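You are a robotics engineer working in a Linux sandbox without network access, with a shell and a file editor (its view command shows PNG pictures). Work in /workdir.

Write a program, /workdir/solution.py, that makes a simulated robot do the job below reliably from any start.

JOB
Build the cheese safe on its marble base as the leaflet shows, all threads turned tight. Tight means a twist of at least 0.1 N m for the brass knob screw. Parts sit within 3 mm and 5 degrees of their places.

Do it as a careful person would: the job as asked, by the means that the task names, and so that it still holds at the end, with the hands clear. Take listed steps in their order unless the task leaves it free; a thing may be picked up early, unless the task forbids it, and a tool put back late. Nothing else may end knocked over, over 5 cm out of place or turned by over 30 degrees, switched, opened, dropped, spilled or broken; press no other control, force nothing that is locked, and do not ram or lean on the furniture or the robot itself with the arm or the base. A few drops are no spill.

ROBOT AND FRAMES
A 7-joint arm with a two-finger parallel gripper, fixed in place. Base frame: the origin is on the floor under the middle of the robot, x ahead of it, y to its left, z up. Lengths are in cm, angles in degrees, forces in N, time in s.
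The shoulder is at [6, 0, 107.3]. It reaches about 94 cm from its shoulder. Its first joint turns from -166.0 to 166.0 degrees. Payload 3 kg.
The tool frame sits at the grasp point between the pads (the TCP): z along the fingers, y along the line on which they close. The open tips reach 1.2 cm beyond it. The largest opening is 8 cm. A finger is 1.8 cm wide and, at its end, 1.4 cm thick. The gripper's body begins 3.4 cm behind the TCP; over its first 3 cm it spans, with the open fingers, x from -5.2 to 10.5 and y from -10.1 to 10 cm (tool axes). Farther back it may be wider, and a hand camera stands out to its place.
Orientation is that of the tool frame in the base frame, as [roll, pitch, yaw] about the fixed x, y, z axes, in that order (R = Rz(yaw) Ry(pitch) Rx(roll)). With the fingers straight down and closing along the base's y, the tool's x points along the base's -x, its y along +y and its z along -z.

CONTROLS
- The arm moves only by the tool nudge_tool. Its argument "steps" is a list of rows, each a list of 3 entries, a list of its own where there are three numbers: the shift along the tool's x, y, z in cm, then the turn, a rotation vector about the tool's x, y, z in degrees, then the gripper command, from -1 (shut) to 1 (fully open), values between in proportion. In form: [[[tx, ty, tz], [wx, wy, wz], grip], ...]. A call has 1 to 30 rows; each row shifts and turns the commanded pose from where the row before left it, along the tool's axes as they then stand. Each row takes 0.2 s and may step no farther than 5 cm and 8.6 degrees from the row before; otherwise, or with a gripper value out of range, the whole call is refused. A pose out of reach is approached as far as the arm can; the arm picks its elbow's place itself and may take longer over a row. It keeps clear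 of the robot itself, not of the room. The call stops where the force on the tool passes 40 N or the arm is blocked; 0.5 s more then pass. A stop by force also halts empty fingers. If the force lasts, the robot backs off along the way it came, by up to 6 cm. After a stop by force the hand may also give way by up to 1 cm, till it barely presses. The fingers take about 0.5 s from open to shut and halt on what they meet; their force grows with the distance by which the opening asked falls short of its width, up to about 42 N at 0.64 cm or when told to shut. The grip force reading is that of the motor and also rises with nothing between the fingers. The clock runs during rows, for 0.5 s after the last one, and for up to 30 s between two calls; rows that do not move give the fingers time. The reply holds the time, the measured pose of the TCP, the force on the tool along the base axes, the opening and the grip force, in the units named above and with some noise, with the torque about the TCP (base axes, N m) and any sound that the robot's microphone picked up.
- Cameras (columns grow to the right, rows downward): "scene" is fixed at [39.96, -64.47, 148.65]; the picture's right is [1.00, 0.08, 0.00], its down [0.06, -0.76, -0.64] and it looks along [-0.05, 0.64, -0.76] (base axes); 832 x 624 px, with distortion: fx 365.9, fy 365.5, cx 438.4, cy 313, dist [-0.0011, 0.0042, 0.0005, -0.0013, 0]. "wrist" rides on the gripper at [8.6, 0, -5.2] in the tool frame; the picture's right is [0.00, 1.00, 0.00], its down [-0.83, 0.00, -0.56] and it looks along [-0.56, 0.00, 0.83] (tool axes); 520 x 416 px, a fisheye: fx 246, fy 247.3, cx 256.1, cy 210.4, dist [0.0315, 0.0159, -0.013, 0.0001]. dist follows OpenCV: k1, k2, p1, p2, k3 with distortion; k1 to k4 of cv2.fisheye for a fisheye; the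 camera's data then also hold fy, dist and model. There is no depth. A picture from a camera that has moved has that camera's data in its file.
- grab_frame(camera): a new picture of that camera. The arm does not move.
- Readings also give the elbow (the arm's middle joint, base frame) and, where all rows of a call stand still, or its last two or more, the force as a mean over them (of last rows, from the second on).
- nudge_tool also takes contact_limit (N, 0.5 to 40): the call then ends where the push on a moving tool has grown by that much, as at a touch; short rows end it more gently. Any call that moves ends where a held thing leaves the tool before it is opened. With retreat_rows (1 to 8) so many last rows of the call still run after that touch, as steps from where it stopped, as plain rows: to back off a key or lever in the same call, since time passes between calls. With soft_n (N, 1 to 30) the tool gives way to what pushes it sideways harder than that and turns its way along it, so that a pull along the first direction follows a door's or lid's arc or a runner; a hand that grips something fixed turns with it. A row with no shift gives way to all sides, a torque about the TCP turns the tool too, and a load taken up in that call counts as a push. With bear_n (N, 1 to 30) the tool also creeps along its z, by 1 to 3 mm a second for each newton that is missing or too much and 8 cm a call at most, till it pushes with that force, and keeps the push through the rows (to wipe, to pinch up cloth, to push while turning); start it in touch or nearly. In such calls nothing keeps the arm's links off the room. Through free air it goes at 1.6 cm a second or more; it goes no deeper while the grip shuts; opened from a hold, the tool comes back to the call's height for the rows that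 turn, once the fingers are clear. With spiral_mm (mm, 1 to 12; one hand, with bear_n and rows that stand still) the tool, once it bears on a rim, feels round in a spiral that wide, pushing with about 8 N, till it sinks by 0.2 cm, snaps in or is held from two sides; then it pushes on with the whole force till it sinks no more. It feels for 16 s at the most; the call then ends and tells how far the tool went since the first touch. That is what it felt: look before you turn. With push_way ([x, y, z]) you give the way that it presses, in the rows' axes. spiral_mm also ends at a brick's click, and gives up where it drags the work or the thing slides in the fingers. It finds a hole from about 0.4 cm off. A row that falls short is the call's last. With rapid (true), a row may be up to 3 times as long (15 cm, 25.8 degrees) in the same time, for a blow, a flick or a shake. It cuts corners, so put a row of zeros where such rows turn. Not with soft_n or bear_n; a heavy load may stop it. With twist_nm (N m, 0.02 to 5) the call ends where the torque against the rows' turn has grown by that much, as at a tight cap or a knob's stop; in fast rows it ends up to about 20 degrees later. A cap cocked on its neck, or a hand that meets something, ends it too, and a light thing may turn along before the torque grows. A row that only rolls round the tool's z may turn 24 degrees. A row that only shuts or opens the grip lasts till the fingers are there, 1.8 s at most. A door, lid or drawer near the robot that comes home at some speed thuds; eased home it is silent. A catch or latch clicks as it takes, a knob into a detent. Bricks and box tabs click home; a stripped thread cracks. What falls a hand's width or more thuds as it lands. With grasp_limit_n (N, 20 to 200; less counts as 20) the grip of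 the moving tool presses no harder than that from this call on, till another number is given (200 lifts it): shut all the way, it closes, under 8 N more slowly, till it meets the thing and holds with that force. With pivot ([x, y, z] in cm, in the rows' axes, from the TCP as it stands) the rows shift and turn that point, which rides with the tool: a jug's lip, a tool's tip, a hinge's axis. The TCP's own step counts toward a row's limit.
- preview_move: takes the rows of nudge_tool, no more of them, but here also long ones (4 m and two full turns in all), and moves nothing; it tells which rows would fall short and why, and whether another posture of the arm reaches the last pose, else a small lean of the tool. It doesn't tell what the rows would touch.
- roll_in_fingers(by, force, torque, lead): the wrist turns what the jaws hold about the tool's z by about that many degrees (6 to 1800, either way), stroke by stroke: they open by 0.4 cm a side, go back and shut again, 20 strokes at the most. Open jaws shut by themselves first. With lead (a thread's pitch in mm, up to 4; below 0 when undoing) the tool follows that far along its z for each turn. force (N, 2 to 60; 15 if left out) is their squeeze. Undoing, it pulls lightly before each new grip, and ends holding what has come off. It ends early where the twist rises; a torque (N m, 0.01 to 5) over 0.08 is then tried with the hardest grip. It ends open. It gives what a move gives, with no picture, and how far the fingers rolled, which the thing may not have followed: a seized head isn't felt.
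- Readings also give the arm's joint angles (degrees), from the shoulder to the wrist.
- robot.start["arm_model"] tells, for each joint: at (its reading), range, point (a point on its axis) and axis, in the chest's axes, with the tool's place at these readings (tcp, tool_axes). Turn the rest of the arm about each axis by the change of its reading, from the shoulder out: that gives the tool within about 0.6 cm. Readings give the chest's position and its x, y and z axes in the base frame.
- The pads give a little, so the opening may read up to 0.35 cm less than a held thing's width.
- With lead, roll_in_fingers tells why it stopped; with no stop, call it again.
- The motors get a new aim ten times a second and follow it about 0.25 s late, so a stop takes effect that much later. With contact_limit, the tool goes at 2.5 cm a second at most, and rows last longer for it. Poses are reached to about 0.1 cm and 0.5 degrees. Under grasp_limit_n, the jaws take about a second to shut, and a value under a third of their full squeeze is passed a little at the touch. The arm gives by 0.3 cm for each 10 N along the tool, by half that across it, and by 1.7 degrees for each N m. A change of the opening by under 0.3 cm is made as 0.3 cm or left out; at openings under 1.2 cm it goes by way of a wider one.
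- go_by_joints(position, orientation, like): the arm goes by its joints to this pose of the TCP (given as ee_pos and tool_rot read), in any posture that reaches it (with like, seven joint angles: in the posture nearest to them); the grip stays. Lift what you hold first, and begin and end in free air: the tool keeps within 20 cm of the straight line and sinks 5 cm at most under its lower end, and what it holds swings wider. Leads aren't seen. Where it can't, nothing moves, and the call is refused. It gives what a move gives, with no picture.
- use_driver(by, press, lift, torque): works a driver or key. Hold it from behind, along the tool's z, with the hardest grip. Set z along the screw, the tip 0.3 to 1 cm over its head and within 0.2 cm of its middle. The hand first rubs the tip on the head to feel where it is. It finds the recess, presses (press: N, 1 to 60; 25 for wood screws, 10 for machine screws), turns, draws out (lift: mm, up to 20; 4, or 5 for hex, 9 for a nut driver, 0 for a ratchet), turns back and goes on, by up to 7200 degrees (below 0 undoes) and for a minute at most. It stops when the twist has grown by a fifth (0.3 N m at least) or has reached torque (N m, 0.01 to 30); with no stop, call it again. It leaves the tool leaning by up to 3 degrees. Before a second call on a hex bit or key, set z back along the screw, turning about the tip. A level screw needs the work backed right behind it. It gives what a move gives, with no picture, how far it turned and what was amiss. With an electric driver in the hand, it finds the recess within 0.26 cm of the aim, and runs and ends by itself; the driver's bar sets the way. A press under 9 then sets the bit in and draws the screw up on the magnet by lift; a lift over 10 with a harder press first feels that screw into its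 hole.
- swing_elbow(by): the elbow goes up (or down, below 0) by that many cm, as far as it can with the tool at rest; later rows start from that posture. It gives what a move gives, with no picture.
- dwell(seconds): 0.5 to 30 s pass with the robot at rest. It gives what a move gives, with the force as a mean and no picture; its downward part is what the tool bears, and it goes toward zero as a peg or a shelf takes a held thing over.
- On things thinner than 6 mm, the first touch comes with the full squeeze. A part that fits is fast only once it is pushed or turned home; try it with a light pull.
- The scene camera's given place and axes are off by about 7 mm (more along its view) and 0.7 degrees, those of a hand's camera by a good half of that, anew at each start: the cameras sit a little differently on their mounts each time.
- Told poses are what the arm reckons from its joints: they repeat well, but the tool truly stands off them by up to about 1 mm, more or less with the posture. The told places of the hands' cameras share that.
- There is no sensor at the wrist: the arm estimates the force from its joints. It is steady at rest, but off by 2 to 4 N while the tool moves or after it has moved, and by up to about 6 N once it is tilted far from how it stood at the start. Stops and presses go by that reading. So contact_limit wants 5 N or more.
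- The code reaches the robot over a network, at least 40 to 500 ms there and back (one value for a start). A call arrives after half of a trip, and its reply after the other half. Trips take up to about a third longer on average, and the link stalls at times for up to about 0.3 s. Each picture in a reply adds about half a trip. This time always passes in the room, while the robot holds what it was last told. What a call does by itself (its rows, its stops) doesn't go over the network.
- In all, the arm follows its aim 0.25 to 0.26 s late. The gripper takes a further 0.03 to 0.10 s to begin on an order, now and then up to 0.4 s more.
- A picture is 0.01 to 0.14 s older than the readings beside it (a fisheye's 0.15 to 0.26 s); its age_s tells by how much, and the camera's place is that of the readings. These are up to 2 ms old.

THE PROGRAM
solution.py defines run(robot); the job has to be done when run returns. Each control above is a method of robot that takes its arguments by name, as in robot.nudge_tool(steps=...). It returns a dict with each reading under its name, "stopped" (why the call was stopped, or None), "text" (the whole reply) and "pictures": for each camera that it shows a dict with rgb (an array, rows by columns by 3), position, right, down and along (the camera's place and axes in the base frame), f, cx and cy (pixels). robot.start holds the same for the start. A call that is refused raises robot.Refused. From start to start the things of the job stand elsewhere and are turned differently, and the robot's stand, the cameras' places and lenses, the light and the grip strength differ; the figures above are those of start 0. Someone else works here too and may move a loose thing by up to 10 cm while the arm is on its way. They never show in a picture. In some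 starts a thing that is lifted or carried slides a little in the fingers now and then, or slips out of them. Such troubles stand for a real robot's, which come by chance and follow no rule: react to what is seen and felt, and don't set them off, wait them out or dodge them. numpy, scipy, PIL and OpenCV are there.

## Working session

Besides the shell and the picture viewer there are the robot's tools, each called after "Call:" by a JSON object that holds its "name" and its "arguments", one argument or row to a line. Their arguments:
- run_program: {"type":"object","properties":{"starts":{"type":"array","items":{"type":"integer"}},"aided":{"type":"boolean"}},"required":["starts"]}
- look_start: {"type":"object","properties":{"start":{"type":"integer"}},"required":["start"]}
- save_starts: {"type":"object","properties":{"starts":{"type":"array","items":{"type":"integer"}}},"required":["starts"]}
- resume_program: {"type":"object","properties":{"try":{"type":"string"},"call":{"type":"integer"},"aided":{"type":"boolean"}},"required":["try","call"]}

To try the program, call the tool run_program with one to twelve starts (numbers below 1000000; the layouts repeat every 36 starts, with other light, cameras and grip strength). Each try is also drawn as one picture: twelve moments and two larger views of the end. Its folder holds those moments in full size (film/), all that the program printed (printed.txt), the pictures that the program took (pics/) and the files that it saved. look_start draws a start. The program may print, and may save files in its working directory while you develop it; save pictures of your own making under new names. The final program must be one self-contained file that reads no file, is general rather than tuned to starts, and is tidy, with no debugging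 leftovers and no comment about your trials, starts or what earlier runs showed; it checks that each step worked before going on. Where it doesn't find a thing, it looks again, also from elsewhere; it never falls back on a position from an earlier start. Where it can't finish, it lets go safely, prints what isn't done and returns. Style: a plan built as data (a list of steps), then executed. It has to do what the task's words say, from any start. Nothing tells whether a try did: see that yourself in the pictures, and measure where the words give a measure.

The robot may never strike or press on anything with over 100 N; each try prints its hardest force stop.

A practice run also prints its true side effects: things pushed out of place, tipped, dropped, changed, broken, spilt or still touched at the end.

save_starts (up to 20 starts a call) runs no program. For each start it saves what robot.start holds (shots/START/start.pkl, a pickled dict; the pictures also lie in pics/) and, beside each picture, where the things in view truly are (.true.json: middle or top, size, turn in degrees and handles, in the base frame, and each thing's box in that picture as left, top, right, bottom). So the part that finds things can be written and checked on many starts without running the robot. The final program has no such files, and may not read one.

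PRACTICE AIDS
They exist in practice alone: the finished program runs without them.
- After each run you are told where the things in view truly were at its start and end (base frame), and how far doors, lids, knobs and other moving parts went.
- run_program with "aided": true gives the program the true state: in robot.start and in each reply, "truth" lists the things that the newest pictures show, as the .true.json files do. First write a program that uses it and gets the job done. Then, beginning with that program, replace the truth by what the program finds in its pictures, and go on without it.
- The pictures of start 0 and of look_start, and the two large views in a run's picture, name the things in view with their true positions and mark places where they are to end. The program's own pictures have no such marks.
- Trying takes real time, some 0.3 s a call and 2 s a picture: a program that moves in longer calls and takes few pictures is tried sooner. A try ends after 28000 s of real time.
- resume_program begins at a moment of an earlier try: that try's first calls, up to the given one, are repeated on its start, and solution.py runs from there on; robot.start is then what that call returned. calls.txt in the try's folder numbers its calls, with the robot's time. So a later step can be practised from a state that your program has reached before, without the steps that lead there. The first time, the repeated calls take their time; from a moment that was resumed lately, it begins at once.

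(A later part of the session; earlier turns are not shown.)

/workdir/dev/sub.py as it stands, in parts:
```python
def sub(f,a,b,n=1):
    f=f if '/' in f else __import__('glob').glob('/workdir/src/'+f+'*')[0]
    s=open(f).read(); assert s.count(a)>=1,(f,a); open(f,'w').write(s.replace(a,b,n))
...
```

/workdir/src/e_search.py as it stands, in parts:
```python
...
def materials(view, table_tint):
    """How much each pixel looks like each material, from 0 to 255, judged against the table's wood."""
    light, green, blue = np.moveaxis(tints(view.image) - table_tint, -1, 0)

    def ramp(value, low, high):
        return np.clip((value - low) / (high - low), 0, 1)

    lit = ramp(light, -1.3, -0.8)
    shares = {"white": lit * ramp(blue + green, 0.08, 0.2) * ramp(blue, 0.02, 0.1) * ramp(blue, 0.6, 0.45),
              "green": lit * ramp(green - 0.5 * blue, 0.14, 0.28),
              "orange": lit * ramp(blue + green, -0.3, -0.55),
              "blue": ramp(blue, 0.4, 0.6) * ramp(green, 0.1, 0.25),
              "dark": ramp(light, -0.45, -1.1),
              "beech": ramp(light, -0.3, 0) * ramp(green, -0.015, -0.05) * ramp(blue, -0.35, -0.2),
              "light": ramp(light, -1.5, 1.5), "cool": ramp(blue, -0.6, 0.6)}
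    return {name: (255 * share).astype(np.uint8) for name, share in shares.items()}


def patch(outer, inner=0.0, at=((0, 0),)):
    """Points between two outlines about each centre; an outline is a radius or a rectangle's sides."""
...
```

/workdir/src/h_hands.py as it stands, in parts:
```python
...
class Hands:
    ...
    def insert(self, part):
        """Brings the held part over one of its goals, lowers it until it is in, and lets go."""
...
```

```bash
cd /workdir && grep -n '"table"' -A1 /tmp/src_029/e_search.py; cat src/g_bench.py
```

```text
26:              "table": lit * ramp(abs(blue), 0.16, 0.08) * ramp(abs(green), 0.12, 0.06)}
27-    return {name: (255 * share).astype(np.uint8) for name, share in shares.items()}
--
44:    looks = [("table", 0, patch((40, 2), at=[(0, -2)]), 0.4), ("white", 0, patch((40, 2), at=[(0, -2)]), -0.6)]
45-    for z in (2.2, 4.5, 10.7):
--
149:        wood = cv2.morphologyEx((self.layer("table", 0) > 0.5).astype(np.uint8), cv2.MORPH_OPEN, np.ones((7, 7)))
150-        wood = cv2.morphologyEx(wood, cv2.MORPH_CLOSE, np.ones((21, 21)))

# ------------------------------------------------------------------------------------- bench

CRUISE = 24.7           # the empty hand's height over the table, clear of all but the leaflet
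HEADROOM, SIDEROOM = 3.0, 2.5
SURVEY = ([(48, a, 108, -8) for a in (55, 75, 95)] + [(68, a, 106, -15) for a in range(85, -16, -20)]
          + [(48, a, 108, -8) for a in (-25, -5, 15, 35)])      # distance, azimuth, height, tilt
CONTENTS = {"stand": [("post", (x, y, SEAT)) for x, y in PITS],
            "rack": [("panel", (x, y, SEAT)) for x, y in SLOTS],
            "block": [("screw", (0, -3, 3.2)), ("driver", (0, 3, 0.5))]}


class Thing:
    """Something on the table. One that is carried by another, or by the arm, is placed in that frame."""

    def __init__(self, kind, place=None, carrier=None):
        self.kind, self.shape, self.place, self.carrier = kind, SHAPES[kind], place, carrier
        self.lost = False       # its place is unknown
        self.fallen = False     # it may lie anyhow and on anything
        self.colours = None     # how common each colour is on it
        self.home = None        # its seat in the holder that it was taken from

    @property
    def pose(self):
        return self.carrier.pose @ self.place if self.carrier else self.place

    @pose.setter
    def pose(self, pose):
        self.place = self.carrier.pose.inverse() @ pose if self.carrier else pose

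    @property
    def ground(self):
        """What stands on the table for it: its holder, or itself."""
        return self.carrier if isinstance(self.carrier, Thing) else self

    def hand_to(self, carrier):
        pose, self.carrier = self.pose, carrier
        self.pose = pose


class Bench:
    """What is known of the table, and the ways to move over it and to look at it."""

    def __init__(self, arm):
        self.arm, self.things = arm, []
        self.table_z = self.table_tint = self.table = None

    def all(self, kind):
        return [thing for thing in self.things if thing.kind == kind]

    def one(self, kind):
        return self.all(kind)[0]

    def load(self, carrier):
        return [thing for thing in self.things if thing.carrier is carrier]

    def standing(self, *exempt):
        """The things whose places are known, but for what the hand holds."""
        return [thing for thing in self.things
                if thing not in exempt and thing.carrier is not self.arm and not thing.lost]

    def surroundings(self, *exempt):
        """All standing things as one shape."""
        shape = Shape()
        for thing in self.standing(*exempt):
            shape.include(thing.shape, thing.pose)
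        return shape

    def items(self, *exempt):
        return [(thing.shape, thing.pose) for thing in self.standing(*exempt)]

    def scene(self, *exempt):
        """The table and what stands on it, as (shape, pose)."""
        return [(TABLE, self.table)] + self.items(*exempt)

    def from_edge(self, point):
        """How far inside the table's outline a point lies."""
        return (TABLE_HALF - np.abs(self.table.inverse()(point)[:2])).min()

    def table_gap(self, points):
        return -TABLE.depths(self.table.inverse()(points)).max()

    def free_spots(self, part):
        """Places on the table with room around them, the handiest first."""
        spots = spots_in_reach(50, self.table_z)
        rooms = cKDTree(self.surroundings(part).cloud[:, :2]).query(spots[:, :2])[0]
        merits = np.array([min(room, 12, 1.5 * self.from_edge(spot)) - 0.04 * norm(spot - part.pose.p)
                           - 0.5 * max(0.0, norm(spot - SHOULDER) - 80) for spot, room in zip(spots, rooms)])
        merits[rooms < np.abs(part.shape.cloud[:, :2]).max() * 1.42 + 1] = -99
        for _ in range(5):
            spot = spots[merits.argmax()]
            merits[np.linalg.norm(spots - spot, axis=1) < 7] -= 50
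            yield spot

    # Moving

    def way_to(self, goal, low):
        """Stations that lead over everything to above the goal.

        A held part is carried low, to keep a fall short. The empty hand cruises, or if low keeps the goal's height.
        """
        arm, shares = self.arm, np.linspace(0, 1, 40)[:, None]
        relief = Relief(self.items(), self.table_z).widened(SIDEROOM)
        start, end = arm.stations_to(goal)
        line = start + shares * (end - start)
        least = np.maximum(line[:, 2], self.table_z + CRUISE)
        if self.load(arm) or low:
            least = np.r_[np.full(len(line) - 1, low * end[2]), end[2]]
        body = np.vstack([hand_cloud(arm.width)] + [held.place(held.shape.cloud) for held in self.load(arm)])
        bodies = np.array([body @ pose_at(station).R.T for station in line])
        across = unit(np.cross(Z, end[:3] - start[:3]))

        def bent(first, second):
            way = line.copy()
            way[:, :3] += 3 * shares * (1 - shares) * ((1 - shares) * first + shares * second) * across
            needed = way[:, 2] + HEADROOM - relief.gap(bodies + way[:, None, :3])
            way[:, 2] = ndimage.grey_closing(np.maximum(needed, least), 5)
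            return way

        def risk(way):
            falls = way[:, 2] + bodies[..., 2].min(1) - self.table_z
            exposure = [1 + 0.25 * fall + 0.7 * max(0.0, 8 - self.from_edge(p)) + max(0.0, norm(p - SHOULDER) - 82)
                        for fall, p in zip(falls, way[:, :3])]
            return np.linalg.norm(np.diff(way[:, :3], axis=0, prepend=[start[:3]]), axis=1) @ exposure

        bends = product(range(-24, 25, 12), repeat=2)
        way = min((bent(*bend) for bend in bends), key=risk) if self.load(arm) else bent(0, 0)
        tall = self.surroundings().cloud
        tall = tall[tall[:, 2] > self.table_z + 10]
        for station in way:
            station[2] += next((extra for extra in range(0, 12, 2) if clearance(
                within_reach(pose_at(station).raised(extra)), arm.width, tall) > 1.5), 12)
        stairs = np.repeat(way, 2, axis=0)
        stairs[1:-1, 2] = np.repeat(np.maximum(way[1:, 2], way[:-1, 2]), 2)
        return [start, *stairs]

    def fly(self, goal, low=False):
        """Goes over everything to above the goal, as near as the arm reaches at that height."""
        arm, loaded = self.arm, bool(self.load(self.arm))
        spare = min(1.2, max(0.3, min(spare_reach(arm.aim), spare_reach(goal))))
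        path = [within_reach(pose, spare) for pose in through(self.way_to(goal, low), 2 if loaded else 3.5)]
        arm.go(path)
        arm.raise_elbow()
        if arm.aim.gap(path[-1])[0] > 0.3 or arm.aim.gap(path[-1])[1] > 1:
            arm.move(path[-1])

    def look_from(self, tool, low=False):
        self.fly(tool, low)
        return self.arm.picture()

    # Measuring

    def outline_of(self, thing):
        """The shape of a thing with all that sits in it."""
        shape = Shape().include(thing.shape, Pose())
        for part in self.load(thing):
            shape.include(part.shape, part.place)
        if thing.kind == "rack":        # panels lean in its slots
            shape.rows = thing.shape.rows
        if any(part.kind == "roof" for part in self.load(thing)):
            shape.rows = shape.rows[shape.rows[:, 2] > ROOF_SEAT + 1]
            shape.walls = [(z[z > KNOB_SEAT], radius[z > KNOB_SEAT], slope[z > KNOB_SEAT], *rest)
                           for z, radius, slope, *rest in shape.walls]
        return shape

    def blockers(self, thing, tool, near):
        """What may hide a thing near a point from the camera."""
        return [(other.shape, tool @ other.place if other.carrier is self.arm else other.pose)
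                for other in self.things if thing not in (other, other.carrier) and not other.lost
                and (other.carrier is self.arm or norm(other.pose.p - near) < 35)]

    def fit(self, thing, views, spread, pose=None, **options):
        """Fits a thing, with all that sits in it, to the pictures."""
        shape, pose = self.outline_of(thing), pose or thing.pose
        for view in views:
            view.blockers = self.blockers(thing, view.tool, pose.p)
        fit = fit_pose(views, shape, pose, spread, **options)
        dbg_fit(thing.kind, views, shape, pose, fit)
        return fit

    def confirm(self, thing, view, doubt=0.3):
        """Whether a thing that stands on the table is about where it was; its place is refined if so."""
        if thing.fallen:
            view.blockers = self.blockers(thing, view.tool, thing.pose.p)
            fit = fit_fallen([view], thing.kind, thing.pose, doubt=0.15)
            return fit.quality > 0.3 or fit.count < 20
        spin, least = 0 if thing.kind in ROUND else 3 * doubt, 0.72 if thing.kind == "rack" else 0.58
        fit = self.fit(thing, [view], (doubt, doubt, 0.04, 0, 0, spin), moves=SLID_ON_TABLE,
                       enough=least + (0.16 if doubt > 0.25 else 0.02))
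        if fit.quality < least or fit.count < 20:
            return False
        thing.pose = Pose.upright([*fit.pose.p[:2], self.table_z], fit.pose.yaw)
        return True

    # Finding

    def survey(self, turned=0.0):
        """Pictures of the whole table, from high up."""
        arm, views = self.arm, []
        for distance, angle, height, tilt in SURVEY:
            angle += turned
            tool = Pose(around(distance, angle, height), pointing(angle, tilt))
            if self.table_z is None:
                start, end = arm.stations_to(tool)
                arm.go(through([start, np.r_[start[:2], end[2], start[3:]], end], 3.5))
            else:
                self.fly(tool)
            views.append(arm.picture())
        return views

    def chart(self, views, centre=None, half=None):
        low, high = ((-20, -65), (105, 105)) if centre is None else (centre[:2] - half, centre[:2] + half)
        for view in views:
            view.camera = view.tool @ self.arm.mount
            view.blockers = [(held.shape, view.tool @ held.place) for held in self.load(self.arm)]
        return Chart(views, self.table_tint, self.table_z, low, high)

    def find_table(self, chart):
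        """Fits the table's outline to the views from over it, in which its sides are hidden."""
        def fit(pose):
            views = [view for view in chart.views if (np.abs(pose.inverse()(view.camera.p)[:2]) < TABLE_HALF).all()]
            return fit_pose(views, TABLE, pose, (1, 1, 0, 0, 0, 1), reaches=(9, 7, 5, 4, 3, 2, 1.5))

        best = max(map(fit, chart.table_poses()), key=lambda fit: fit.support)
        dbg("table", best.quality, best.pose.p, best.pose.yaw)
        if best.quality < 0.5:
            raise Trouble("the table's edges were not found")
        self.table = best.pose

    def find(self, thing, chart, yaws=None, rough=False):
        """Looks for a thing in the chart and checks the likeliest places by their edges."""
        period, least, looks = LOOKS[thing.kind]
        if any(part.kind == "roof" for part in self.load(thing)):
            looks = [(material, ROOF_SEAT + height, *rest) for material, height, *rest in LOOKS["roof"][2]]
        distances = np.linalg.norm(chart.places - SHOULDER[:2], axis=-1)
        allowed = (distances > 28) & (distances < 108)
        if self.table:
            allowed &= chart.within(self.table(TABLE.cloud))
        for other in self.standing(thing) if thing.lost else ():
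            if other.carrier is None:
                allowed &= ~chart.within(other.pose(other.shape.cloud))
        spread = (0.5, 0.5, 1.5 * rough, 3 * (thing.kind == "leaflet"), 0, 3 * (thing.kind not in ROUND))
        reaches = (10, 8, 6, 4, 3, 2) if rough or thing.kind == "leaflet" else (4, 3, 2, 1.5)
        found = []
        for score, pose in chart.candidates(looks, yaws or range(0, period or 1, 6), allowed, 3):
            if score > least and not (found and found[0][0] > score + 1):
                views = sorted(chart.views, key=lambda v: norm(v.camera.p - pose.p) - 99 * v.shows(pose.p[None])[0])
                fit = self.fit(thing, views[:1 if rough else 4], spread, pose, reaches=reaches,
                               moves=SLID_ON_TABLE, enough=0.74)
                if fit.quality > 0.55:
                    found.append((score + fit.quality, fit.pose))
        if found:
            thing.pose, thing.lost = max(found, key=lambda entry: entry[0])[1], False
        dbg("find", thing.kind, [(round(float(f[0]), 2), f[1].p) for f in found])
        return bool(found)

    def discover(self, kind, chart, **options):
        """Adds a thing, with what it holds, if the chart shows it."""
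        thing = Thing(kind, Pose())
        group = [thing] + [Thing(part, Pose(at), thing) for part, at in CONTENTS.get(kind, [])]
        thing.lost = True
        self.things += group
        if not self.find(thing, chart, range(-150, 30, 4) if kind == "leaflet" else None, **options):
            del self.things[-len(group):]
        return not thing.lost

    def find_again(self, thing):
        """Looks for a thing that is no longer where it was: nearby first, then everywhere."""
        dbg("find again", thing.kind)
        if thing.fallen:
            return self.trace(thing)
        was, facing = thing.pose, azimuth(thing.pose.p)
        yaws = None if thing.kind in ROUND else list(was.yaw + np.arange(-45, 46, 5))
        views = [self.look_from(Pose(was.p + 32 * Z + 9 * toward(facing + side), pointing(facing + yaw, -8)))
                 for side, yaw in ((120, 0), (0, -20), (-120, 0))]
        if not (self.find(thing, self.chart(views, was.p, 28), yaws) or
                self.find(thing, self.chart(self.survey()), yaws)):
            raise Trouble(f"the {thing.kind} was not found again")

    # Tracing a fallen part

    def learn_colours(self, part, views):
        """Notes a part's colours, to know it again. Of beech, only the lit faces differ from the table."""
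        scene, bins = self.scene(part) + [(FALLEN_SHAPES[part.kind], part.pose)], []
        for view in views:
            indices = render(view, scene, -0.08)[1]
            bins.append(colour_bins(view, indices == 0, blur_for(part.kind))[indices == len(scene) - 1])
        bins = np.sort(np.concatenate(bins))
        part.colours = palette(bins[int(0.7 * len(bins)):] if part.kind in BEECH else bins, 1.5)

    def guesses(self, part, views, low, high, count, hunch=None):
        """How a part may lie in a box, as (colour score, edge fit) for the three likeliest spots and for a hunch."""
        shape, scene, found = FALLEN_SHAPES[part.kind], self.scene(part), []
        clues = Clues(views, scene, part)
        settled = sorted(map(clues.settle, clues.spots(low, high, count)), key=lambda entry: -entry[0])
        for score, ways in settled:
            middle = ways[-1][0](shape.middle)
            if len(found) < 4 and all(norm(middle - fit.pose(shape.middle)) > 1.0 for _, fit in found):
                near = sorted(views, key=lambda view: norm(view.camera.p - middle))[:5]
                for view in near:
                    view.blockers = scene[1:]
                fits = [fit_lookalikes(near, part.kind, *way) for way in ways + [(hunch, False)] * bool(hunch and not found)]
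                for fit in fits:
                    fit.quality -= 0.3 * clues.misfit(fit.pose)
                found.append((score, max(fits, key=lambda fit: fit.support)))
                dbg("guess", part.kind, (score, found[-1][1].quality), found[-1][1].count, found[-1][1].pose(shape.middle), found[-1][1].pose.lean, tuple(fit.quality for fit in fits))
        dbg_guess(self, part, views, low, high, count, hunch)
        return found

    def views_round(self, point, low=False):
        facing = azimuth(point)
        return [self.look_from(Pose(point - 3 * toward(facing + yaw), pointing(facing + yaw)), low)
                for yaw in ((-65, 45, 155) if low else (195, 120, 45, -30, -105))]

    def examine(self, part, far_views=()):
        """Looks closely at a fallen part from all round, from over its full length; tells whether it is there."""
        shape = FALLEN_SHAPES[part.kind]
        middle, size = part.pose(shape.middle), np.ptp(shape.cloud, axis=0).max()
        over = np.r_[middle[:2], part.pose(shape.cloud)[:, 2].min() + min(size, 13) + 4]
        views = self.views_round(over, low=True) + list(far_views)
        found = self.guesses(part, views, middle - size / 3 - 1, middle + size / 3 + 1, 2, part.pose)
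        dbg_truth(part.kind)
        fits = [fit for _, fit in found if fit.quality > 0.52]
        if fits:
            part.pose = max(fits, key=lambda fit: fit.support).pose
        return bool(fits)

    def trace(self, part):
        """Finds a part however it lies: near where it was last known to be, or else anywhere on the table."""
        self.arm.grip(OPEN)
        fell = np.r_[part.pose.p[:2], self.table_z + 0.3]
        part.carrier, part.place, part.lost, part.fallen = None, Pose(fell), True, True
        views, corners = self.views_round(fell), self.table(TABLE.cloud)[:, :2]
        dbg("TRACE", part.kind, fell); dbg_truth(part.kind)
        for low, high in ((fell[:2] - 22, fell[:2] + 22), (corners.min(0), corners.max(0))):
            found = self.guesses(part, views, [*low, fell[2]], [*high, fell[2] + 19], 9)
            for _, fit in sorted(found, key=lambda e: 0.005 * norm(e[1].pose.p - fell) - e[0] - e[1].quality):
                if norm(fit.pose.p - SHOULDER) < 100:
                    part.place, part.lost = fit.pose, False
                    if self.examine(part, views[:5:2]):
                        return
                    part.place, part.lost = Pose(fell), True
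            if len(views) == 5:
                views += self.survey()
        raise Trouble(f"the {part.kind} was not found again")

    # Calibrating

    def calibrate(self):
        """Finds the camera's true mount from views of the base, and the table's height by touch."""
        arm, base = self.arm, self.one("base")
        facing, start, views = azimuth(base.pose.p), base.pose, []
        for yaw, tilt, ahead in ((0, 20, -12), (-80, 0, 0), (0, -25, 6), (90, 0, 0), (170, 0, 0)):
            views.append(self.look_from(Pose(start.p + ahead * toward(facing + yaw), pointing(facing + yaw, tilt))))

        def placed(x, view):
            return start.varied([*x[6:9], 0, 0, x[9]]), view.tool @ arm.told_mount.varied(x)

        def solve(x, doubt):
            sightings = [(view, base.shape, lambda x, view=view: placed(x, view)) for view in views]
            fit = fit_edges(sightings, [0.5] * 3 + [0.7] * 3 + [1, 1, doubt, 2], (4, 3, 2, 1.5, 1.5), x)
            dbg("calibration", fit.x, fit.quality, start.p)
            return fit, placed(fit.x, views[0])[0]

        marks = np.array([(x, y, SLAB) for x, y in CORNERS] + [ROD_TOP * Z])
        wide = grid(x=(2.4, 0.3), y=(2.4, 0.3), z=(2, 0.5), rz=(2, 2))
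        seen = [view.project(self.fit(base, [view], (1, 1, 1, 1, 1, 2), moves=wide).pose(marks)) for view in views]

        def misses(x):
            return np.concatenate([x] + [(view.project(placed(x, view)[0](marks), placed(x, view)[1]) - uv).ravel()
                                         for view, uv in zip(views, seen)])

        fit, pose = solve(least_squares(misses, np.zeros(10), loss="soft_l1").x, 1.5)
        if fit.quality < 0.85:
            return False
        arm.grip(0)
        on_rod = Pose(pose.p + (ROD_TOP + TIP) * Z, pointing(facing + 170))
        arm.creep(on_rod.raised(1.5))
        missed = arm.feel(on_rod.raised(-1.0), pace=0.1)
        touched = arm.pose.p[2] - ROD_TOP - TIP
        arm.move(arm.aim.raised(3))
        arm.grip(OPEN)
        if missed:
            return False
        start = pose.raised(touched - pose.p[2])
        fit, base.pose = solve(np.r_[fit.x[:6], np.zeros(4)], 0.03)
        self.table_z, arm.mount = base.pose.p[2], arm.told_mount.varied(fit.x)
        return True
```

```bash
cd /workdir && cat dev/sub.py && python3 - <<'E'
import sys; sys.path.insert(0,'dev')
from sub import *
sub('e_search','''              "light": ramp(light, -1.5, 1.5)''','''              "wood": lit * ramp(abs(blue), 0.16, 0.08) * ramp(abs(green), 0.12, 0.06),
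              "light": ramp(light, -1.5, 1.5)''')
sub('e_search','[("table", 0, patch((40, 2)','[("wood", 0, patch((40, 2)')
E
cat src/i_job.py
```

```text
def sub(f,a,b,n=1):
    f=f if '/' in f else __import__('glob').glob('/workdir/src/'+f+'*')[0]
    s=open(f).read(); assert s.count(a)>=1,(f,a); open(f,'w').write(s.replace(a,b,n))
def between(f,a,b,new):
    f=f if '/' in f else __import__('glob').glob('/workdir/src/'+f+'*')[0]
    s=open(f).read(); i=s.index(a); j=s.index(b,i) if b else len(s); open(f,'w').write(s[:i]+new+s[j:])

# --------------------------------------------------------------------------------------- job

KNOB_TOP = KNOB_SEAT + KNOB_HIGH
POST_TOP = SOCKET_FLOOR + POST_HIGH
# For the parts that go over the rod: the height of the foot at the end, and the farthest that it may drop.
ON_ROD = {"sleeve": (SLAB, 11), "shelf": (SLAB + SLEEVE_HIGH, 7), "roof": (ROOF_SEAT, 0), "knob": (KNOB_SEAT, 0.3)}
TWIST = 0.35            # N m, for the knob screw
ROD_GRASPS = [Pose((ROD_TOP - 1.6) * Z, pointing(yaw, tilt)) for yaw in ANY_YAW for tilt in (0, 15, 30)]
BLOCK_GRASPS = [Pose((0, -4.3, 4.0), pointing(yaw, sign * tilt))
                for yaw, sign in ((90, 1), (-90, -1)) for tilt in range(0, 46, 5)]


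def lack_of_reach(points):
    """By how much the farthest of the points is too far for a hand that points straight down."""
    return 0.4 - min(spare_reach(Pose(point, DOWN)) for point in points)


class Job:
    """The steps of the job. Each raises Trouble if it did not work, and can then be run again."""

    def __init__(self, robot):
        self.robot, self.arm = robot, Arm(robot)
        self.bench = Bench(self.arm)
        self.hands = Hands(self.bench)
        self.base = self.views = self.block_was = None

    def find_base(self):
        bench = self.bench
        self.views = bench.survey()
        bench.things, bench.table_z = [], table_height_of(self.views)
        bench.table_tint = table_tint_of(self.views, bench.table_z)
        if not bench.discover("base", bench.chart(self.views), rough=True):
            raise Trouble("the base was not found")
        self.base = bench.one("base")
        if not bench.calibrate():
            raise Trouble("the base could not be measured")

    def find_parts(self):
        bench = self.bench
        chart = bench.chart(self.views or bench.survey(turned=-8))
        self.views = None
        bench.find_table(chart)
        missing = [kind for kind in LOOKS if not bench.all(kind) and not bench.discover(kind, chart)]
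        if set(missing) - {"leaflet"}:
            raise Trouble("not found: " + ", ".join(missing))

    def slide_on(self, kind):
        """Puts a part over the rod; first slides the base aside if the rod is in the arm's way to it."""
        hands, part, (height, drop) = self.hands, self.bench.one(kind), ON_ROD[kind]
        seats = Seat(self.base, Pose(height * Z), ROD_TOP - height, drop).turned(90 if kind == "roof" else 30)
        if kind != "knob" and not (part.carrier or part.lost or part.fallen):
            hands.make_way(self.base, lambda: 0.1 - hands.best_grasp(part, seats, -1)[0], 12, ROD_GRASPS, 1.3)
        hands.transfer(part, seats)

    def bring_base_near(self):
        """Draws the base nearer by its rod if the hand could not get over its far side."""
        over = [SOCKET * toward(yaw) + (POST_TOP + PANEL_HIGH + 0.5) * Z for yaw in range(0, 360, 90)]
        self.hands.make_way(self.base, lambda: lack_of_reach(self.base.pose(over)), 14, ROD_GRASPS, 1.3)

    def clear_knob(self):
        """Slides the knob away from the base if the finished safe would leave the hand no room to take it."""
        knob = self.bench.one("knob")

        def lack():
            return 4.8 - norm(np.maximum(np.abs(self.base.pose.inverse()(knob.pose.p)[:2]) - 9.2, 0))

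        self.hands.make_way(knob, lack, 9, [grasp for _, grasp in grasps_of(knob, Pose())], HANDLING["knob"].width)

    def next_of(self, kind):
        """Of the parts of a kind that are not in the safe, one that is astray, or else the nearest."""
        return min((part for part in self.bench.all(kind) if part.lost or part.carrier is not self.base),
                   key=lambda part: (isinstance(part.carrier, Thing) and not part.lost, norm(part.pose.p - SHOULDER)))

    def views_round(self, thing):
        self.arm.grip(OPEN)
        return [self.hands.see(thing, lambda: Pose(thing.pose.p, pointing(azimuth(thing.pose.p) + yaw)))
                for yaw in (-35, 55, 145)]

    def read_grooves(self):
        """Finds which way each post's grooves face."""
        bench, stand = self.bench, self.bench.one("stand")
        views = self.views_round(stand)
        for post in bench.load(stand):
            fits = [bench.fit(post, views, (0.15, 0.15, 0.03, 0.5, 0.5, 2), post.pose @ Pose.upright((0, 0, 0), yaw))
                    for yaw in range(0, 360, 90)]
            post.pose = max(fits, key=lambda fit: fit.quality).pose

    def set_post(self, corner):
        x, y = corner
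        place = Pose.upright((x, y, SOCKET_FLOOR), heading((-x, -y)) - 45)
        self.hands.transfer(self.next_of("post"), [Seat(self.base, place, SLAB - SOCKET_FLOOR)])

    def measure_posts(self):
        views = self.views_round(self.base)
        for post in self.bench.all("post"):
            post.pose = self.bench.fit(post, views, (0.02, 0.02, 0.02, 0.5, 0.5, 1)).pose

    def bring_rack_near(self):
        """Draws the rack nearer by its nearest panel if the hand could not get at the farthest."""
        rack, rule, panel = self.bench.one("rack"), HANDLING["panel"], self.next_of("panel")
        tops = [(x, y, RACK_HIGH + rule.height + 0.9) for x, y in SLOTS]
        grasps = [panel.place @ Pose(rule.height * Z, pointing(yaw)) for yaw in (0, 180)]
        self.hands.make_way(rack, lambda: lack_of_reach(rack.pose(tops)), 4.5, grasps, rule.width, panel)

    def set_panel(self, side):
        tops = [min((post.place(POST_HIGH * Z) for post in self.bench.all("post")),
                    key=lambda top: norm(top[:2] - CORNERS[corner % 4])) for corner in (side, side + 1)]
        place = Pose.upright((*(tops[0] + tops[1])[:2] / 2, SLAB), heading(tops[1] - tops[0]))
        self.hands.transfer(self.next_of("panel"), Seat(self.base, place, POST_TOP - SLAB, 3).turned(180))

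    def bring_block_near(self):
        """Draws the screwdriver's block nearer if the hand could not lift the screwdriver out."""
        block, driver = self.bench.one("block"), self.bench.one("driver")
        lifted, was = [(HANDLING["driver"].height + BLOCK_HIGH + 0.4) * Z], block.pose
        if lack_of_reach(driver.pose(lifted)) > 0:
            self.block_was = self.block_was or was
            self.hands.make_way(block, lambda: lack_of_reach(driver.pose(lifted)), 9, BLOCK_GRASPS, 5.9)

    def push_block_back(self):
        block = self.bench.one("block")
        if self.block_was and norm(self.block_was.p - block.pose.p) > 2.5:
            self.hands.slide(block, (self.block_was.p - block.pose.p) * (1, 1, 0), BLOCK_GRASPS, 5.9)

    def set_screw(self):
        """Puts the screw into the knob, turns it down with the fingers and feels how high its head stands."""
        arm, hands, base, screw = self.arm, self.hands, self.base, self.bench.one("screw")
        hands.transfer(screw, Seat(base, Pose((KNOB_TOP - 0.9) * Z), 0.9, 0.4).turned(30))

        def tool():
            return Pose(base.pose((KNOB_TOP + 1.75) * Z), pointing(azimuth(base.pose.p) + 45))

        hands.see(base, tool)
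        arm.grip(2.2)
        arm.creep(tool().raised(3))
        self.bench.confirm(base, arm.picture(), 0.15)
        arm.move(tool().raised(3))
        arm.creep(tool())
        arm.grip(0)
        if arm.width < 0.25:
            screw.lost = True
            raise Trouble("the screw is not in the knob")
        for _ in range(3):
            arm.note(self.robot.roll_in_fingers(by=720, force=15, torque=0.06, lead=0.8))
            if arm.stopped:
                break
        arm.grip(2.2)
        arm.lift(4, 9)
        top = hands.touch(base.pose((KNOB_TOP + 0.4) * Z), tool().R) - KNOB_TOP
        dbg("screw top", top)
        screw.lost = top < 0.15
        if not 0.15 < top < 0.65:
            raise Trouble("the screw did not run in")
        screw.place = Pose((KNOB_TOP - 1.3) * Z)

    def take_driver(self):
        """Takes the screwdriver from its block, along its axis."""
        arm, bench, hands, driver = self.arm, self.bench, self.hands, self.bench.one("driver")
        if driver.home:
            hands.transfer(driver, hands.rests(driver))
        arm.grip(OPEN)
        views = []
        for yaw in (0, 90):
            R = min((pointing(driver.pose.yaw + yaw + flip) for flip in (0, 180)),
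                    key=lambda R: abs(wrist_roll(Pose(driver.pose.p, R)) - 45))
            views.append(hands.see(driver, lambda: Pose(driver.pose.p - 2 * toward(hand_yaw(R)), R)))
        home = driver.home or Seat(driver.carrier, driver.place, BLOCK_HIGH - driver.place.p[2], 0.5)
        driver.pose = bench.fit(driver, views, (0.1, 0.1, 0.05, 0.7, 0.7, 0), frame=driver.pose.raised(2),
                                moves=LEANT_IN_HOLE).pose
        driver.home = home
        hands.pick(driver, home.turned(180))

    def tighten(self):
        arm, bench, hands, base, driver = self.arm, self.bench, self.hands, self.base, self.bench.one("driver")
        rule = HANDLING["driver"]
        self.take_driver()

        def tool(offset=np.zeros(3)):
            R = pointing(azimuth(base.pose.p) + 45)
            return Pose(base.pose(offset + (KNOB_TOP + 1.0) * Z) - R @ driver.place.p, R)

        def check_hold(view):
            hands.measure_hold(driver, view)
            if arm.width < rule.width - 0.3 or tilt_of(driver.place) > 3:
                raise Trouble("the screwdriver has shifted in the fingers")

        check_hold(hands.see(base, tool))
        for offset in OFFSETS[:6]:
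            arm.creep(tool())
            view = arm.picture()
            check_hold(view)
            bench.confirm(base, view, 0.15)
            arm.move(tool(offset))
            reply = self.robot.use_driver(by=720, press=10, lift=4, torque=TWIST)
            arm.note(reply)
            depth = driver.pose.p[2] - base.pose.p[2] - KNOB_TOP
            dbg("driven", reply.get("turned"), arm.stopped, depth)
            arm.move(arm.aim.raised(1.5))
            if "twist" in (reply["stopped"] or "") and depth < 0.15:
                return
        raise Trouble("the screw did not come tight")

    def return_driver(self):
        driver = self.bench.one("driver")
        self.hands.transfer(driver, self.hands.rests(driver))

    def withdraw(self):
        """Sets down what the hand still holds, and takes the hand up and away."""
        arm, part = self.arm, self.hands.held
        if part:
            spot = next(self.bench.free_spots(part))
            self.bench.fly(Pose(spot, arm.aim.R))
            arm.feel(arm.aim.raised(spot[2] - part.pose(part.shape.cloud)[:, 2].min() - 1), 7, 0.3)
            arm.grip(HANDLING[part.kind].opening)
            part.hand_to(None)
        self.bench.fly(arm.aim)


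PLAN = ([("find the base", Job.find_base), ("find the parts", Job.find_parts),
         ("slide the sleeve over the rod", Job.slide_on, "sleeve"),
         ("slide the shelf over the rod", Job.slide_on, "shelf"),
         ("bring the base within reach", Job.bring_base_near), ("make room round the knob", Job.clear_knob),
         ("see how the posts are turned", Job.read_grooves)]
        + [(f"set post {i + 1}", Job.set_post, corner) for i, corner in enumerate(CORNERS)]
        + [("measure the posts", Job.measure_posts), ("bring the panels within reach", Job.bring_rack_near)]
        + [(f"slide in panel {side + 1}", Job.set_panel, side) for side in range(4)]
        + [("put on the roof", Job.slide_on, "roof"), ("put on the knob", Job.slide_on, "knob"),
           ("bring the screwdriver within reach", Job.bring_block_near),
           ("run the screw into the knob", Job.set_screw), ("tighten the screw", Job.tighten),
           ("put the screwdriver back", Job.return_driver), ("push its block back", Job.push_block_back),
           ("take the hand away", Job.withdraw)])


def attempt(job, name, step, *arguments):
    """Runs a step until it has worked, eight times at the most; tells whether it did."""
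    dbg_step(job, name)
    for failures in range(8):
        try:
            if failures:
                job.hands.recover()
            step(job, *arguments)
            return True
        except (Trouble, job.robot.Refused) as trouble:
            print(f"{name}: {trouble}")
            dbg("TROUBLE", name, trouble)
    return False


def run(robot):
    job = Job(robot)
    for index, entry in enumerate(PLAN):
        if not attempt(job, *entry):
            attempt(job, *PLAN[-1])
            print("Not done: " + "; ".join(name for name, *_ in PLAN[index:-1]) + ".")
            return
    print("The cheese safe is built.")
```

```bash
cd /workdir && cat dev/lib.py; cat dev/dbg.py; cat dev/sum.py; ls runs | tail -12; head -c 2500 runs/050_start20/trace.txt
```

```text
import glob,pickle,sys
dbg=dbg_guess=dbg_truth=dbg_fit=dbg_reply=dbg_step=lambda *a:None
for _f in sorted(glob.glob('/workdir/src/*.py')): exec(compile(open(_f).read(),_f,'exec'))
def tool_of(o): return Pose(o['ee_pos'],Rotation.from_euler('xyz',o['tool_rot'],degrees=True).as_matrix())
def save(name,ims,cols=None):
    cols=cols or len(ims); H=max(i.shape[0] for i in ims);W=max(i.shape[1] for i in ims)
    ims=[cv2.copyMakeBorder(np.clip(i,0,255).astype(np.uint8),0,H-i.shape[0],0,W-i.shape[1],0) for i in ims]
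    while len(ims)%cols: ims.append(ims[0]*0)
    cv2.imwrite('/workdir/view/'+name+'.png',np.vstack([np.hstack(ims[i:i+cols]) for i in range(0,len(ims),cols)])[:,:,::-1])
def overlay(v,items,size=500,pad=15,box=None):
    S=[v.sight(s,p) for s,p in items]; uv=np.vstack([s[1] for s in S]+[np.zeros((0,2))])
    if box is None:
        if len(uv)==0: box=(0,0,520)
        else:
            lo,hi=uv.min(0)-pad,uv.max(0)+pad; w=(hi-lo).max(); c=(lo+hi)/2; box=(c[0]-w/2,c[1]-w/2,w)
    k=size/box[2]; M=np.array([[k,0,-box[0]*k],[0,k,-box[1]*k]])
    im=np.clip(cv2.warpAffine(v.image,M,(size,size),flags=cv2.INTER_CUBIC),0,255).astype(np.uint8).copy()
    for _,u,n,c in S:
        if len(u)==0: continue
        d,st=v.match(u,n,c,1.5)
        for p,dd,s in zip(u,d,st):
            q=(M@np.r_[p,1]*16).astype(int); cv2.circle(im,tuple(int(a) for a in q),22,(0,255,255) if abs(dd)<.8 and s>2.5 else (255,0,0),-1,cv2.LINE_AA,4)
    return im
def rect(v,pose,half,res,step=None):
    g=np.arange(-half,half+1e-9,res); P=pose(g[None,:,None]*X-g[:,None,None]*Y)
    im=np.clip(v.sample(v.project(P),v.image),0,255).astype(np.uint8).copy(); n=len(g)
    if step:
        for a in np.arange(-np.floor(half/step)*step,half,step):
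            i=int(round((a+half)/res)); ov=im.copy(); cv2.line(ov,(i,0),(i,n),(255,0,0),1); cv2.line(ov,(0,i),(n,i),(255,0,0),1); w=.25 if abs(a)>1e-6 else .6; im=cv2.addWeighted(im,1-w,ov,w,0)
    return im
np.set_printoptions(suppress=True,precision=3,linewidth=150)
def S(p,s=1,sy=None): return Pose(p,np.diag([s,s if sy is None else sy,1]))
def views_of(run):
    out=[]; p=pickle.load(open('/workdir/shots/0/start.pkl','rb'))['pictures']['wrist']
    for tag,im,tp,tR,w,mp,mR in pickle.load(open(glob.glob(f'/workdir/runs/{run}*/views.pkl')[0],'rb')):
        v=View(dict(p,rgb=im),Pose(tp,tR),w,Pose(mp,mR)); v.tag=tag; out.append(v)
    return out
def label(im,t):
    im=np.clip(im,0,255).astype(np.uint8).copy(); cv2.putText(im,str(t),(4,14),0,.5,(255,0,0),1,cv2.LINE_AA); return im
class Run:
    def __init__(s,name):
        s.dir=glob.glob(f'/workdir/runs/{name}')[0]; s.rec=pickle.load(open(s.dir+'/rec.pkl','rb')); s.pics=sorted(glob.glob(s.dir+'/pics/*_wrist.png'),key=lambda f:int(f.split('/')[-1].split('_')[0]))
    def shape(s,k):
        sh=Shape(); r,sh.walls,sh.solids=s.rec['shapes'][k]; sh.rows=r.astype(float); return sh
    def view(s,i,mount=None):
        m=s.rec['views'][i]; im=cv2.imread(s.pics[len(s.pics)-len(s.rec['views'])+i])[:,:,::-1]
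        v=View(dict(rgb=im,f=m['f'][0],fy=m['f'][1],cx=m['c'][0],cy=m['c'][1],dist=m['dist'][::-1][1:]),Pose(*m['tool']),m['width'],mount or Pose(*s.rec['steps'][-1]['mount'])); v.truth=m['truth']; v.index=i; return v
    def fit(s,n):
        kind,tag,views,k,p0,R0,p1,R1,q=s.rec['fits'][n]; V=[]
        for i,cp,cR,bl in views:
            v=s.view(i); v.camera=Pose(cp,cR); v.blockers=[(s.shape(kk),Pose(p,R)) for kk,p,R in bl]; V.append(v)
        return V,s.shape(k),Pose(p0,R0),Pose(p1,R1)
    def show(s,n,size=450,**k):
        V,sh,_,p=s.fit(n); return label(overlay(V[0],[(sh,p)],size,**k),f"{s.dir[14:]} fit{n} q{s.rec['fits'][n][-1]:.2f}")
class FakeArm:
    pose=aim=Pose([40,30,100],DOWN); width=opening=8.0
def table_of(R,st):
    if isinstance(st['table'][2],tuple): return Pose(*st['table'][2])
    import json,os
    f='/workdir/dev/tables.pkl'; T=pickle.load(open(f,'rb')) if os.path.exists(f) else {}; s=int(R.dir.split('start')[-1])%36
    if s not in T:
        R=Run(sorted(d for d in glob.glob(f'/workdir/runs/02[5-9]_start{s}') if len(glob.glob(d+'/pics/*_wrist.png'))>25)[0].split('/')[-1]); arm=FakeArm(); arm.mount=Pose(*st['mount']); b=Bench(arm); b.table_z,b.table_tint=st['table'][:2]
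        b.find_table(b.chart([R.view(i) for i in range(13)])); T[s]=(b.table.p,b.table.R); pickle.dump(T,open(f,'wb'))
    return Pose(*T[s])
def world(run,name):
    """A Hands object with the world model of a run at a step"""
    R=Run(run); st=[s for s in R.rec['steps'] if s['name'].startswith(name)][-1]; arm=FakeArm(); arm.mount=Pose(*st['mount']); b=Bench(arm); b.table_z,b.table_tint=st['table'][:2]; b.table=table_of(R,st)
    b.things=[Thing(k,Pose(*p)) for k,p,_ in st['things']]
    for t,(_,_,c) in zip(b.things,st['things']): t.carrier=None if c is None else arm if c<0 else b.things[c]
    for t,(l,f,c,h) in zip(b.things,st.get('extra',[])):
        t.lost,t.fallen=l,f; t.home=h and Seat(b.things[h[0]],Pose(*h[1]),h[2],h[3])
        if c: t.colours=np.zeros(np.prod(BINS),np.float32); t.colours[c[0]]=c[1]
    return R,b,Hands(b)
def explain(h,tool,opening,others):
    gaps={}
    for t in h.bench.standing():
        c=clearance(tool,opening,t.pose(t.shape.cloud))
        if c<2: gaps[t.kind]=round(min(c,gaps.get(t.kind,9)),2)
    return 'reach %.2f room %.2f roll %.0f tip %.2f'%(spare_reach(tool),h.bench.table_gap(tool(BODY_CLOUD)),spare_roll(tool),h.tip_gap([tool],opening,others)),{k:float(v) for k,v in gaps.items()}


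import pickle, time, atexit
np.set_printoptions(suppress=True, precision=2, linewidth=200)
_SKIP=('clock','ee_pos','tool_rot','wrist_force','torque','width','grasp_force','joint angles','elbow','chest position','chest axes','mean force','stopped')
_LOG=open('trace.txt','w'); _REC=dict(views=[],fits=[],steps=[],shapes={}); _N=[0]
_NAMES={'marble base':'base','beech spacer sleeve':'sleeve','round cheese shelf':'shelf','grooved post':'post','gauze panel':'panel','green safe roof':'roof','white china knob':'knob','brass knob screw':'screw','post holder':'stand','panel holder':'rack','screwdriver holder':'block','cross screwdriver':'driver'}
def dbg(*a): print(*[round(float(x),2) if isinstance(x,(float,np.floating)) else tuple(round(float(y),2) for y in x) if isinstance(x,tuple) else x for x in a],file=_LOG,flush=True)
def dbg_reply(o):
    _REC.setdefault('arm',[]).append((_N[0],o['ee_pos'],o['tool_rot'],o['elbow'],o['joint angles']))
    dbg('  .',_N[0],o['clock'],o['ee_pos'],o['tool_rot'],o.get('mean force',o['wrist_force']),'E%s J%s'%(o['elbow'],o['joint angles']) if 0 else '',o['width'],(o['stopped'] or '')[:90],*[l[:200] for l in o['text'].split('\n') if l.split(':')[0] not in _SKIP and not l.startswith(('joints allow','stopped in row','truth'))])
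def dbg_fit(kind,views,shape,pose,fit,tag=''):
    dbg('   fit',len(_REC['fits']),tag,kind,[v.index for v in views],'q%.2f'%fit.quality,'n%d'%fit.count,np.r_[fit.pose.p-pose.p,turn_of(fit.pose.R@pose.R.T)],'|',fit.pose.p,fit.pose.yaw,_truth(kind,fit.pose,views[-1]))
    _REC['fits'].append((kind,tag,[(v.index,v.camera.p,v.camera.R,[(_key(s),p.p,p.R) for s,p in v.blockers]) for v in views],_key(shape),pose.p,pose.R,fit.pose.p,fit.pose.R,fit.quality))
def _key(s):
    k=hash((s.rows.round(2).tobytes(),len(s.solids),len(s.walls))); _REC['shapes'].setdefault(k,(s.rows.astype(np.float32),s.walls,s.solids)); return k
def _truth(kind,pose,v):
    T=[t for t in v.truth if _NAMES.get(t['name'])==kind]
    if not T: return ''
    mid=pose([0,0,SHAPES[kind].cloud[:,2].max()/2]); t=min(T,key=lambda t:norm(t['centre']-mid))
    return f"T {mid-t['centre']} {wrap(pose.yaw-t['yaw']):.0f} tilt {t['tilt']}"
def _state(b):
    P=lambda p:None if p is None else (p.p,p.R)
    return dict(call=_N[0],mount=P(b.arm.mount),told=P(b.arm.told_mount),opening=b.arm.opening,table=(b.table_z,b.table_tint,P(b.table)),
        things=[(t.kind,P(t.place),-1 if t.carrier is b.arm else b.things.index(t.carrier) if t.carrier else None) for t in b.things],
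        extra=[(t.lost,t.fallen,None if t.colours is None or not(t.lost or t.fallen or t.carrier is b.arm or t.kind in('driver','screw')) else (np.flatnonzero(t.colours>1e-6).astype(np.int32),t.colours[t.colours>1e-6]),t.home and (b.things.index(t.home.carrier),P(t.home.place),t.home.mouth,t.home.drop)) for t in b.things])
def dbg_guess(b,part,views,low,high,count,hunch):
    _REC.setdefault('guesses',[]).append(dict(_state(b),part=b.things.index(part),views=[v.index for v in views],box=(np.array(low),np.array(high),count),hunch=hunch and (hunch.p,hunch.R)))
def dbg_step(job,name):
    dbg('STEP',name,'call',_N[0],'cpu %.0f'%time.process_time()); b=job.bench; P=lambda p:None if p is None else (p.p,p.R)
    _REC['steps'].append(dict(_state(b),name=name,was=P(job.block_was))); _STEP[0]=name; _JOB[0]=job
_STEP=[None]; _JOB=[None]
_picture=Arm.picture
def _pic(self):
    v=_picture(self); v.index=len(_REC['views']); v.truth=_LAST[0].get('truth',[])
    _REC['views'].append(dict(call=_N[0],tool=(v.tool.p,v.tool.R),width=self.width,f=v.focal,c=v.centre,dist=v.distortion,truth=v.truth)); dbg('   view',v.index,'call',_N[0]); return v
Arm.picture=_pic; _LAST=[None]
_SEEN={}
def _watch(o):
    for t in o.get('truth',[]):
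        k=_NAMES.get(t['name'],t['name'])
        if k in('post','panel'): continue
        c=np.array(t['centre']); old=_SEEN.get(k); _SEEN[k]=(c,_N[0])
        if old is not None and norm(c-old[0])>1 and abs(c[2]-old[0][2])<.3 and c[2]<(83 if k=='base' else 77): dbg('MOVED',k,old[0],'->',c,'calls',old[1],_N[0])
def dbg_truth(kind):
    dbg('TRUTH',kind,[(t['centre'],t['yaw'],t['tilt']) for t in _LAST[0].get('truth',[]) if _NAMES.get(t['name'])==kind and (kind not in('post','panel') or t['tilt']>3 or abs(t['centre'][2]-80.8)>.3 and kind=='post' or kind=='panel' and min(abs(t['centre'][2]-z) for z in (79.7,81.1))>.3)])
class _Robot:
    def __init__(s,r): s._r=r; s.start=r.start; s.Refused=r.Refused
    def __getattr__(s,n):
        def call(**k):
            _N[0]+=1; _LAST[0]=getattr(s._r,n)(**k); _watch(_LAST[0]); return _LAST[0]
        return call
_run=run
RESUME=None; TRIES=[99]
_recover=Hands.recover
def _rec(self):
    TRIES[0]-=1
    if TRIES[0]<0: raise SystemExit('too many troubles')
    _recover(self)
Hands.recover=_rec
def run(robot):
    robot=_Robot(robot)
    try:
        if RESUME:
            folder,name=RESUME; st=[s for s in pickle.load(open(f'/workdir/runs/{folder}/rec.pkl','rb'))['steps'] if s['name']==name][-1] if isinstance(folder,str) else folder
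            _N[0]=st['call']; robot.start=dict(robot.start); robot.start['pictures']=robot.grab_frame(camera='wrist')['pictures']
            init=Job.__init__
            def restore(job,r):
                init(job,r); b=job.bench; job.arm.mount=Pose(*st['mount']); job.arm.told_mount=Pose(*st['told']); job.arm.opening=st['opening']; b.table_z,b.table_tint,b.table=*st['table'][:2],Pose(*st['table'][2])
                b.things=[Thing(k,Pose(*p)) for k,p,_ in st['things']]
                for t,(_,_,c) in zip(b.things,st['things']): t.carrier=None if c is None else job.arm if c<0 else b.things[c]
                for t,(l,f,c,h) in zip(b.things,st.get('extra',[])):
                    t.lost,t.fallen=l,f; t.home=h and Seat(b.things[h[0]],Pose(*h[1]),h[2],h[3])
                    if c: t.colours=np.zeros(np.prod(BINS),np.float32); t.colours[c[0]]=c[1]
                job.block_was=st.get('was') and Pose(*st['was'])
                if job.hands.held: job.hands.goals=job.hands.rests(job.hands.held)
                job.base=b.one('base'); job.views=None; job.arm.picture()
            Job.__init__=restore; del PLAN[:[p[0] for p in PLAN].index(name)]
        _run(robot)
    finally:
        dbg('END cpu %.0f'%time.process_time()); pickle.dump(_REC,open('rec.pkl','wb'))
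"""sum.py RUN [-v]: anomalies in the traces of a run"""
import glob,sys,re
for d in sorted(glob.glob(f'/workdir/runs/{sys.argv[1]}*')):
    out=[]; step=''; low={}; stuck={}
    for l in open(d+'/trace.txt'):
        l=re.sub(' +',' ',l.strip()); w=l.split(' ')
        if w[0]=='STEP': step=' '.join(w[1:-4]); call=w[-3]
        elif w[0]=='fit' and w[2]=='fallen' or 'stops so far' in l and 'stopped in' not in l: pass
        elif w[0]=='fit':
            m=re.search(r'fit (\d+) (\w+ )?(\w+) \[.*?\] q([\d.]+) n(\d+) \[(.*?)\]',l); q=float(m[4]); x=[float(a) for a in m[6].split()]
            if not step.startswith(('find','see how')) and (q<.55 or max(map(abs,x[:3]))>.3 or max(map(abs,x[3:]))>1.5): out.append(f'[{step}] fit{m[1]} {m[2] or ""}{m[3]} q{q} n{m[5]} {x} '+(l[l.index(" T "):] if " T " in l else ''))
        elif w[0]=='stuck': stuck[step]=stuck.get(step,0)+1
        elif w[0]=='grasp' and 'none' not in l:
            e=[float(a) for a in re.findall(r'[-\d.]+',l[l.index('('):])][:1]
            if min(e)<.2 or float(w[5])>15: out.append(l)
        elif w[0]=='down':
            if not -.45<float(w[-1])<.2: out.append(f'[{step}] '+l)
        elif w[0]=='.':
            m=re.search(r'\] [\d.]+ (\S.*)',l)
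            if m and 'changed by as much' not in m[1] and not re.match('fingers rolled|the twist',m[1]) and '[' not in m[1][:3]: out.append(f'[{step}] call {w[1]}: {m[1][:170]}')
        elif w[0] in('view','width','calibration','END') or (w[0]=='find' and w[1]!='again' and step.startswith('find')): pass
        elif l.startswith('panel top') and abs(float(w[2]))<.15 or l.startswith('screw top') and abs(float(w[2])-.42)<.1: pass
        else: out.append(f'[{step}] '+l[:170])
    print('==',d.split('/')[-1],'last:',step,call,'stuck',stuck)
    n=40 if '-v' in sys.argv else 8
    for o in (out if len(out)<=n else out[:n//2]+['...']+out[-n//2:]): print('   ',o)
046_start7
047_start7
048_start7
049_start2
050_start13
050_start14
050_start15
050_start16
050_start17
050_start18
050_start20
050_start21
  . 0 0.0 [40.24, 8.09, 106.8] [179.8, -0.1, 179.9] [0.0, 0.0, 0.0]  8.0 
STEP find the base call 0 cpu 1
  . 1 4.2 [33.56, 39.34, 108.0] [180.0, -8.0, -125.1] [2.47, 2.17, -1.12]  8.0 
   view 0 call 2
  . 3 7.8 [18.45, 46.35, 108.02] [-179.8, -8.0, -105.4] [1.99, 1.29, 0.17]  8.0 
   view 1 call 4
  . 5 11.4 [1.84, 47.82, 107.97] [179.8, -7.8, -85.1] [2.16, 0.87, -1.01]  8.0 
   view 2 call 6
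  . 7 15.5 [11.96, 67.78, 106.03] [179.7, -14.9, -94.9] [2.08, -0.32, 0.58]  8.0 
   view 3 call 8
  . 9 19.4 [34.72, 61.66, 105.97] [179.9, -15.0, -114.7] [2.12, -0.38, -1.37]  8.0 
   view 4 call 10
  . 11 23.4 [54.07, 48.14, 105.94] [-179.9, -15.0, -134.8] [-0.13, 2.22, -0.25]  8.0 
   view 5 call 12
  . 13 27.5 [67.6, 28.78, 105.96] [179.7, -15.0, -155.0] [2.5, 2.88, -0.57]  8.0 
   view 6 call 14
  . 15 31.5 [73.69, 6.0, 105.95] [179.8, -15.2, -174.9] [1.58, 2.26, -0.77]  8.0 
   view 7 call 16
  . 17 35.5 [71.64, -17.54, 105.92] [-180.0, -15.2, 165.1] [0.47, 1.46, -1.21]  8.0 
   view 8 call 18
  . 19 39.5 [49.53, -20.22, 107.96] [179.9, -8.2, 155.3] [0.85, 0.7, -0.54]  8.0 
   view 9 call 20
  . 21 43.2 [53.79, -4.09, 107.93] [-180.0, -8.1, 174.7] [0.81, 2.22, 0.28]  8.0 
   view 10 call 22
  . 23 46.8 [52.39, 12.55, 107.97] [180.0, -8.0, -165.2] [2.08, 0.72, -0.31]  8.0 
   view 11 call 24
  . 25 50.4 [45.35, 27.55, 107.98] [-179.8, -8.1, -145.3] [2.46, 0.98, -0.68]  8.0 
   view 12 call 26
   fit 0  base [4] q0.97 n298 [ 0.13  0.53 -1.12  0.    0.    2.06] | [41.63 56.28 73.88] 44.06 T [-0.37  0.48 -0.14] 90 tilt 0
find base [(1.9, array([41.63, 56.28, 73.88]))]
  . 27 58.6 [35.27, 46.17, 99.66] [-179.8, 20.0, -122.3] [2.67, 0.48, 0.39]  8.0 
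   view 13 call 28
  . 29 64.0 [41.7, 56.31, 99.69] [179.9, 0.0, 157.6] [1.34, 1.86, -0.56]  8.0 
   view 14 call 30
  . 31 69.5 [43.1, 58.61, 99.69] [179.9, -24.8, -122.5] [3.26, 1.58, -0.48]  8.0 
   view 15 call 32
  . 33 75.4 [41.67, 56.3, 99.72] [-179.9, -0.1, -32.6] [1.77, 2.82, -0.1]  8.0 
   view 16 call 34
  . 35 80.3 [41.7, 56.28, 99.73] [179.9, 0.0, 47.5] [0.24, 0.24, -0.51]  8.0 
elbow 5.27
  . 36 82.0 [41.65, 56.34, 99.68] [180.0, -0.1, 47.5] [0.3, 1.0, -0.1]  8.0 
   view 17 call 37
   fit 1  base [13] q1.00 n295 [ 0.33 -0.26  0.26 -0.04 -0.31 -0.39] | [41.96 56.02 74.14] 43.67 T [-0.08  0.22  0.12] 90 tilt 0
   fit 2  base [14] q1.00 n296 [ 0.58 -0.39  0.16 -0.27  0.31 -0.14] | [42.21 55.9  74.04] 43.92 T [0.25 0.13 0.02] 90 tilt 0
   fit 3  base [15] q0.96 n298 [ 0.02 -0.05  0.11  0.54  0.33  0.04] | [4
```

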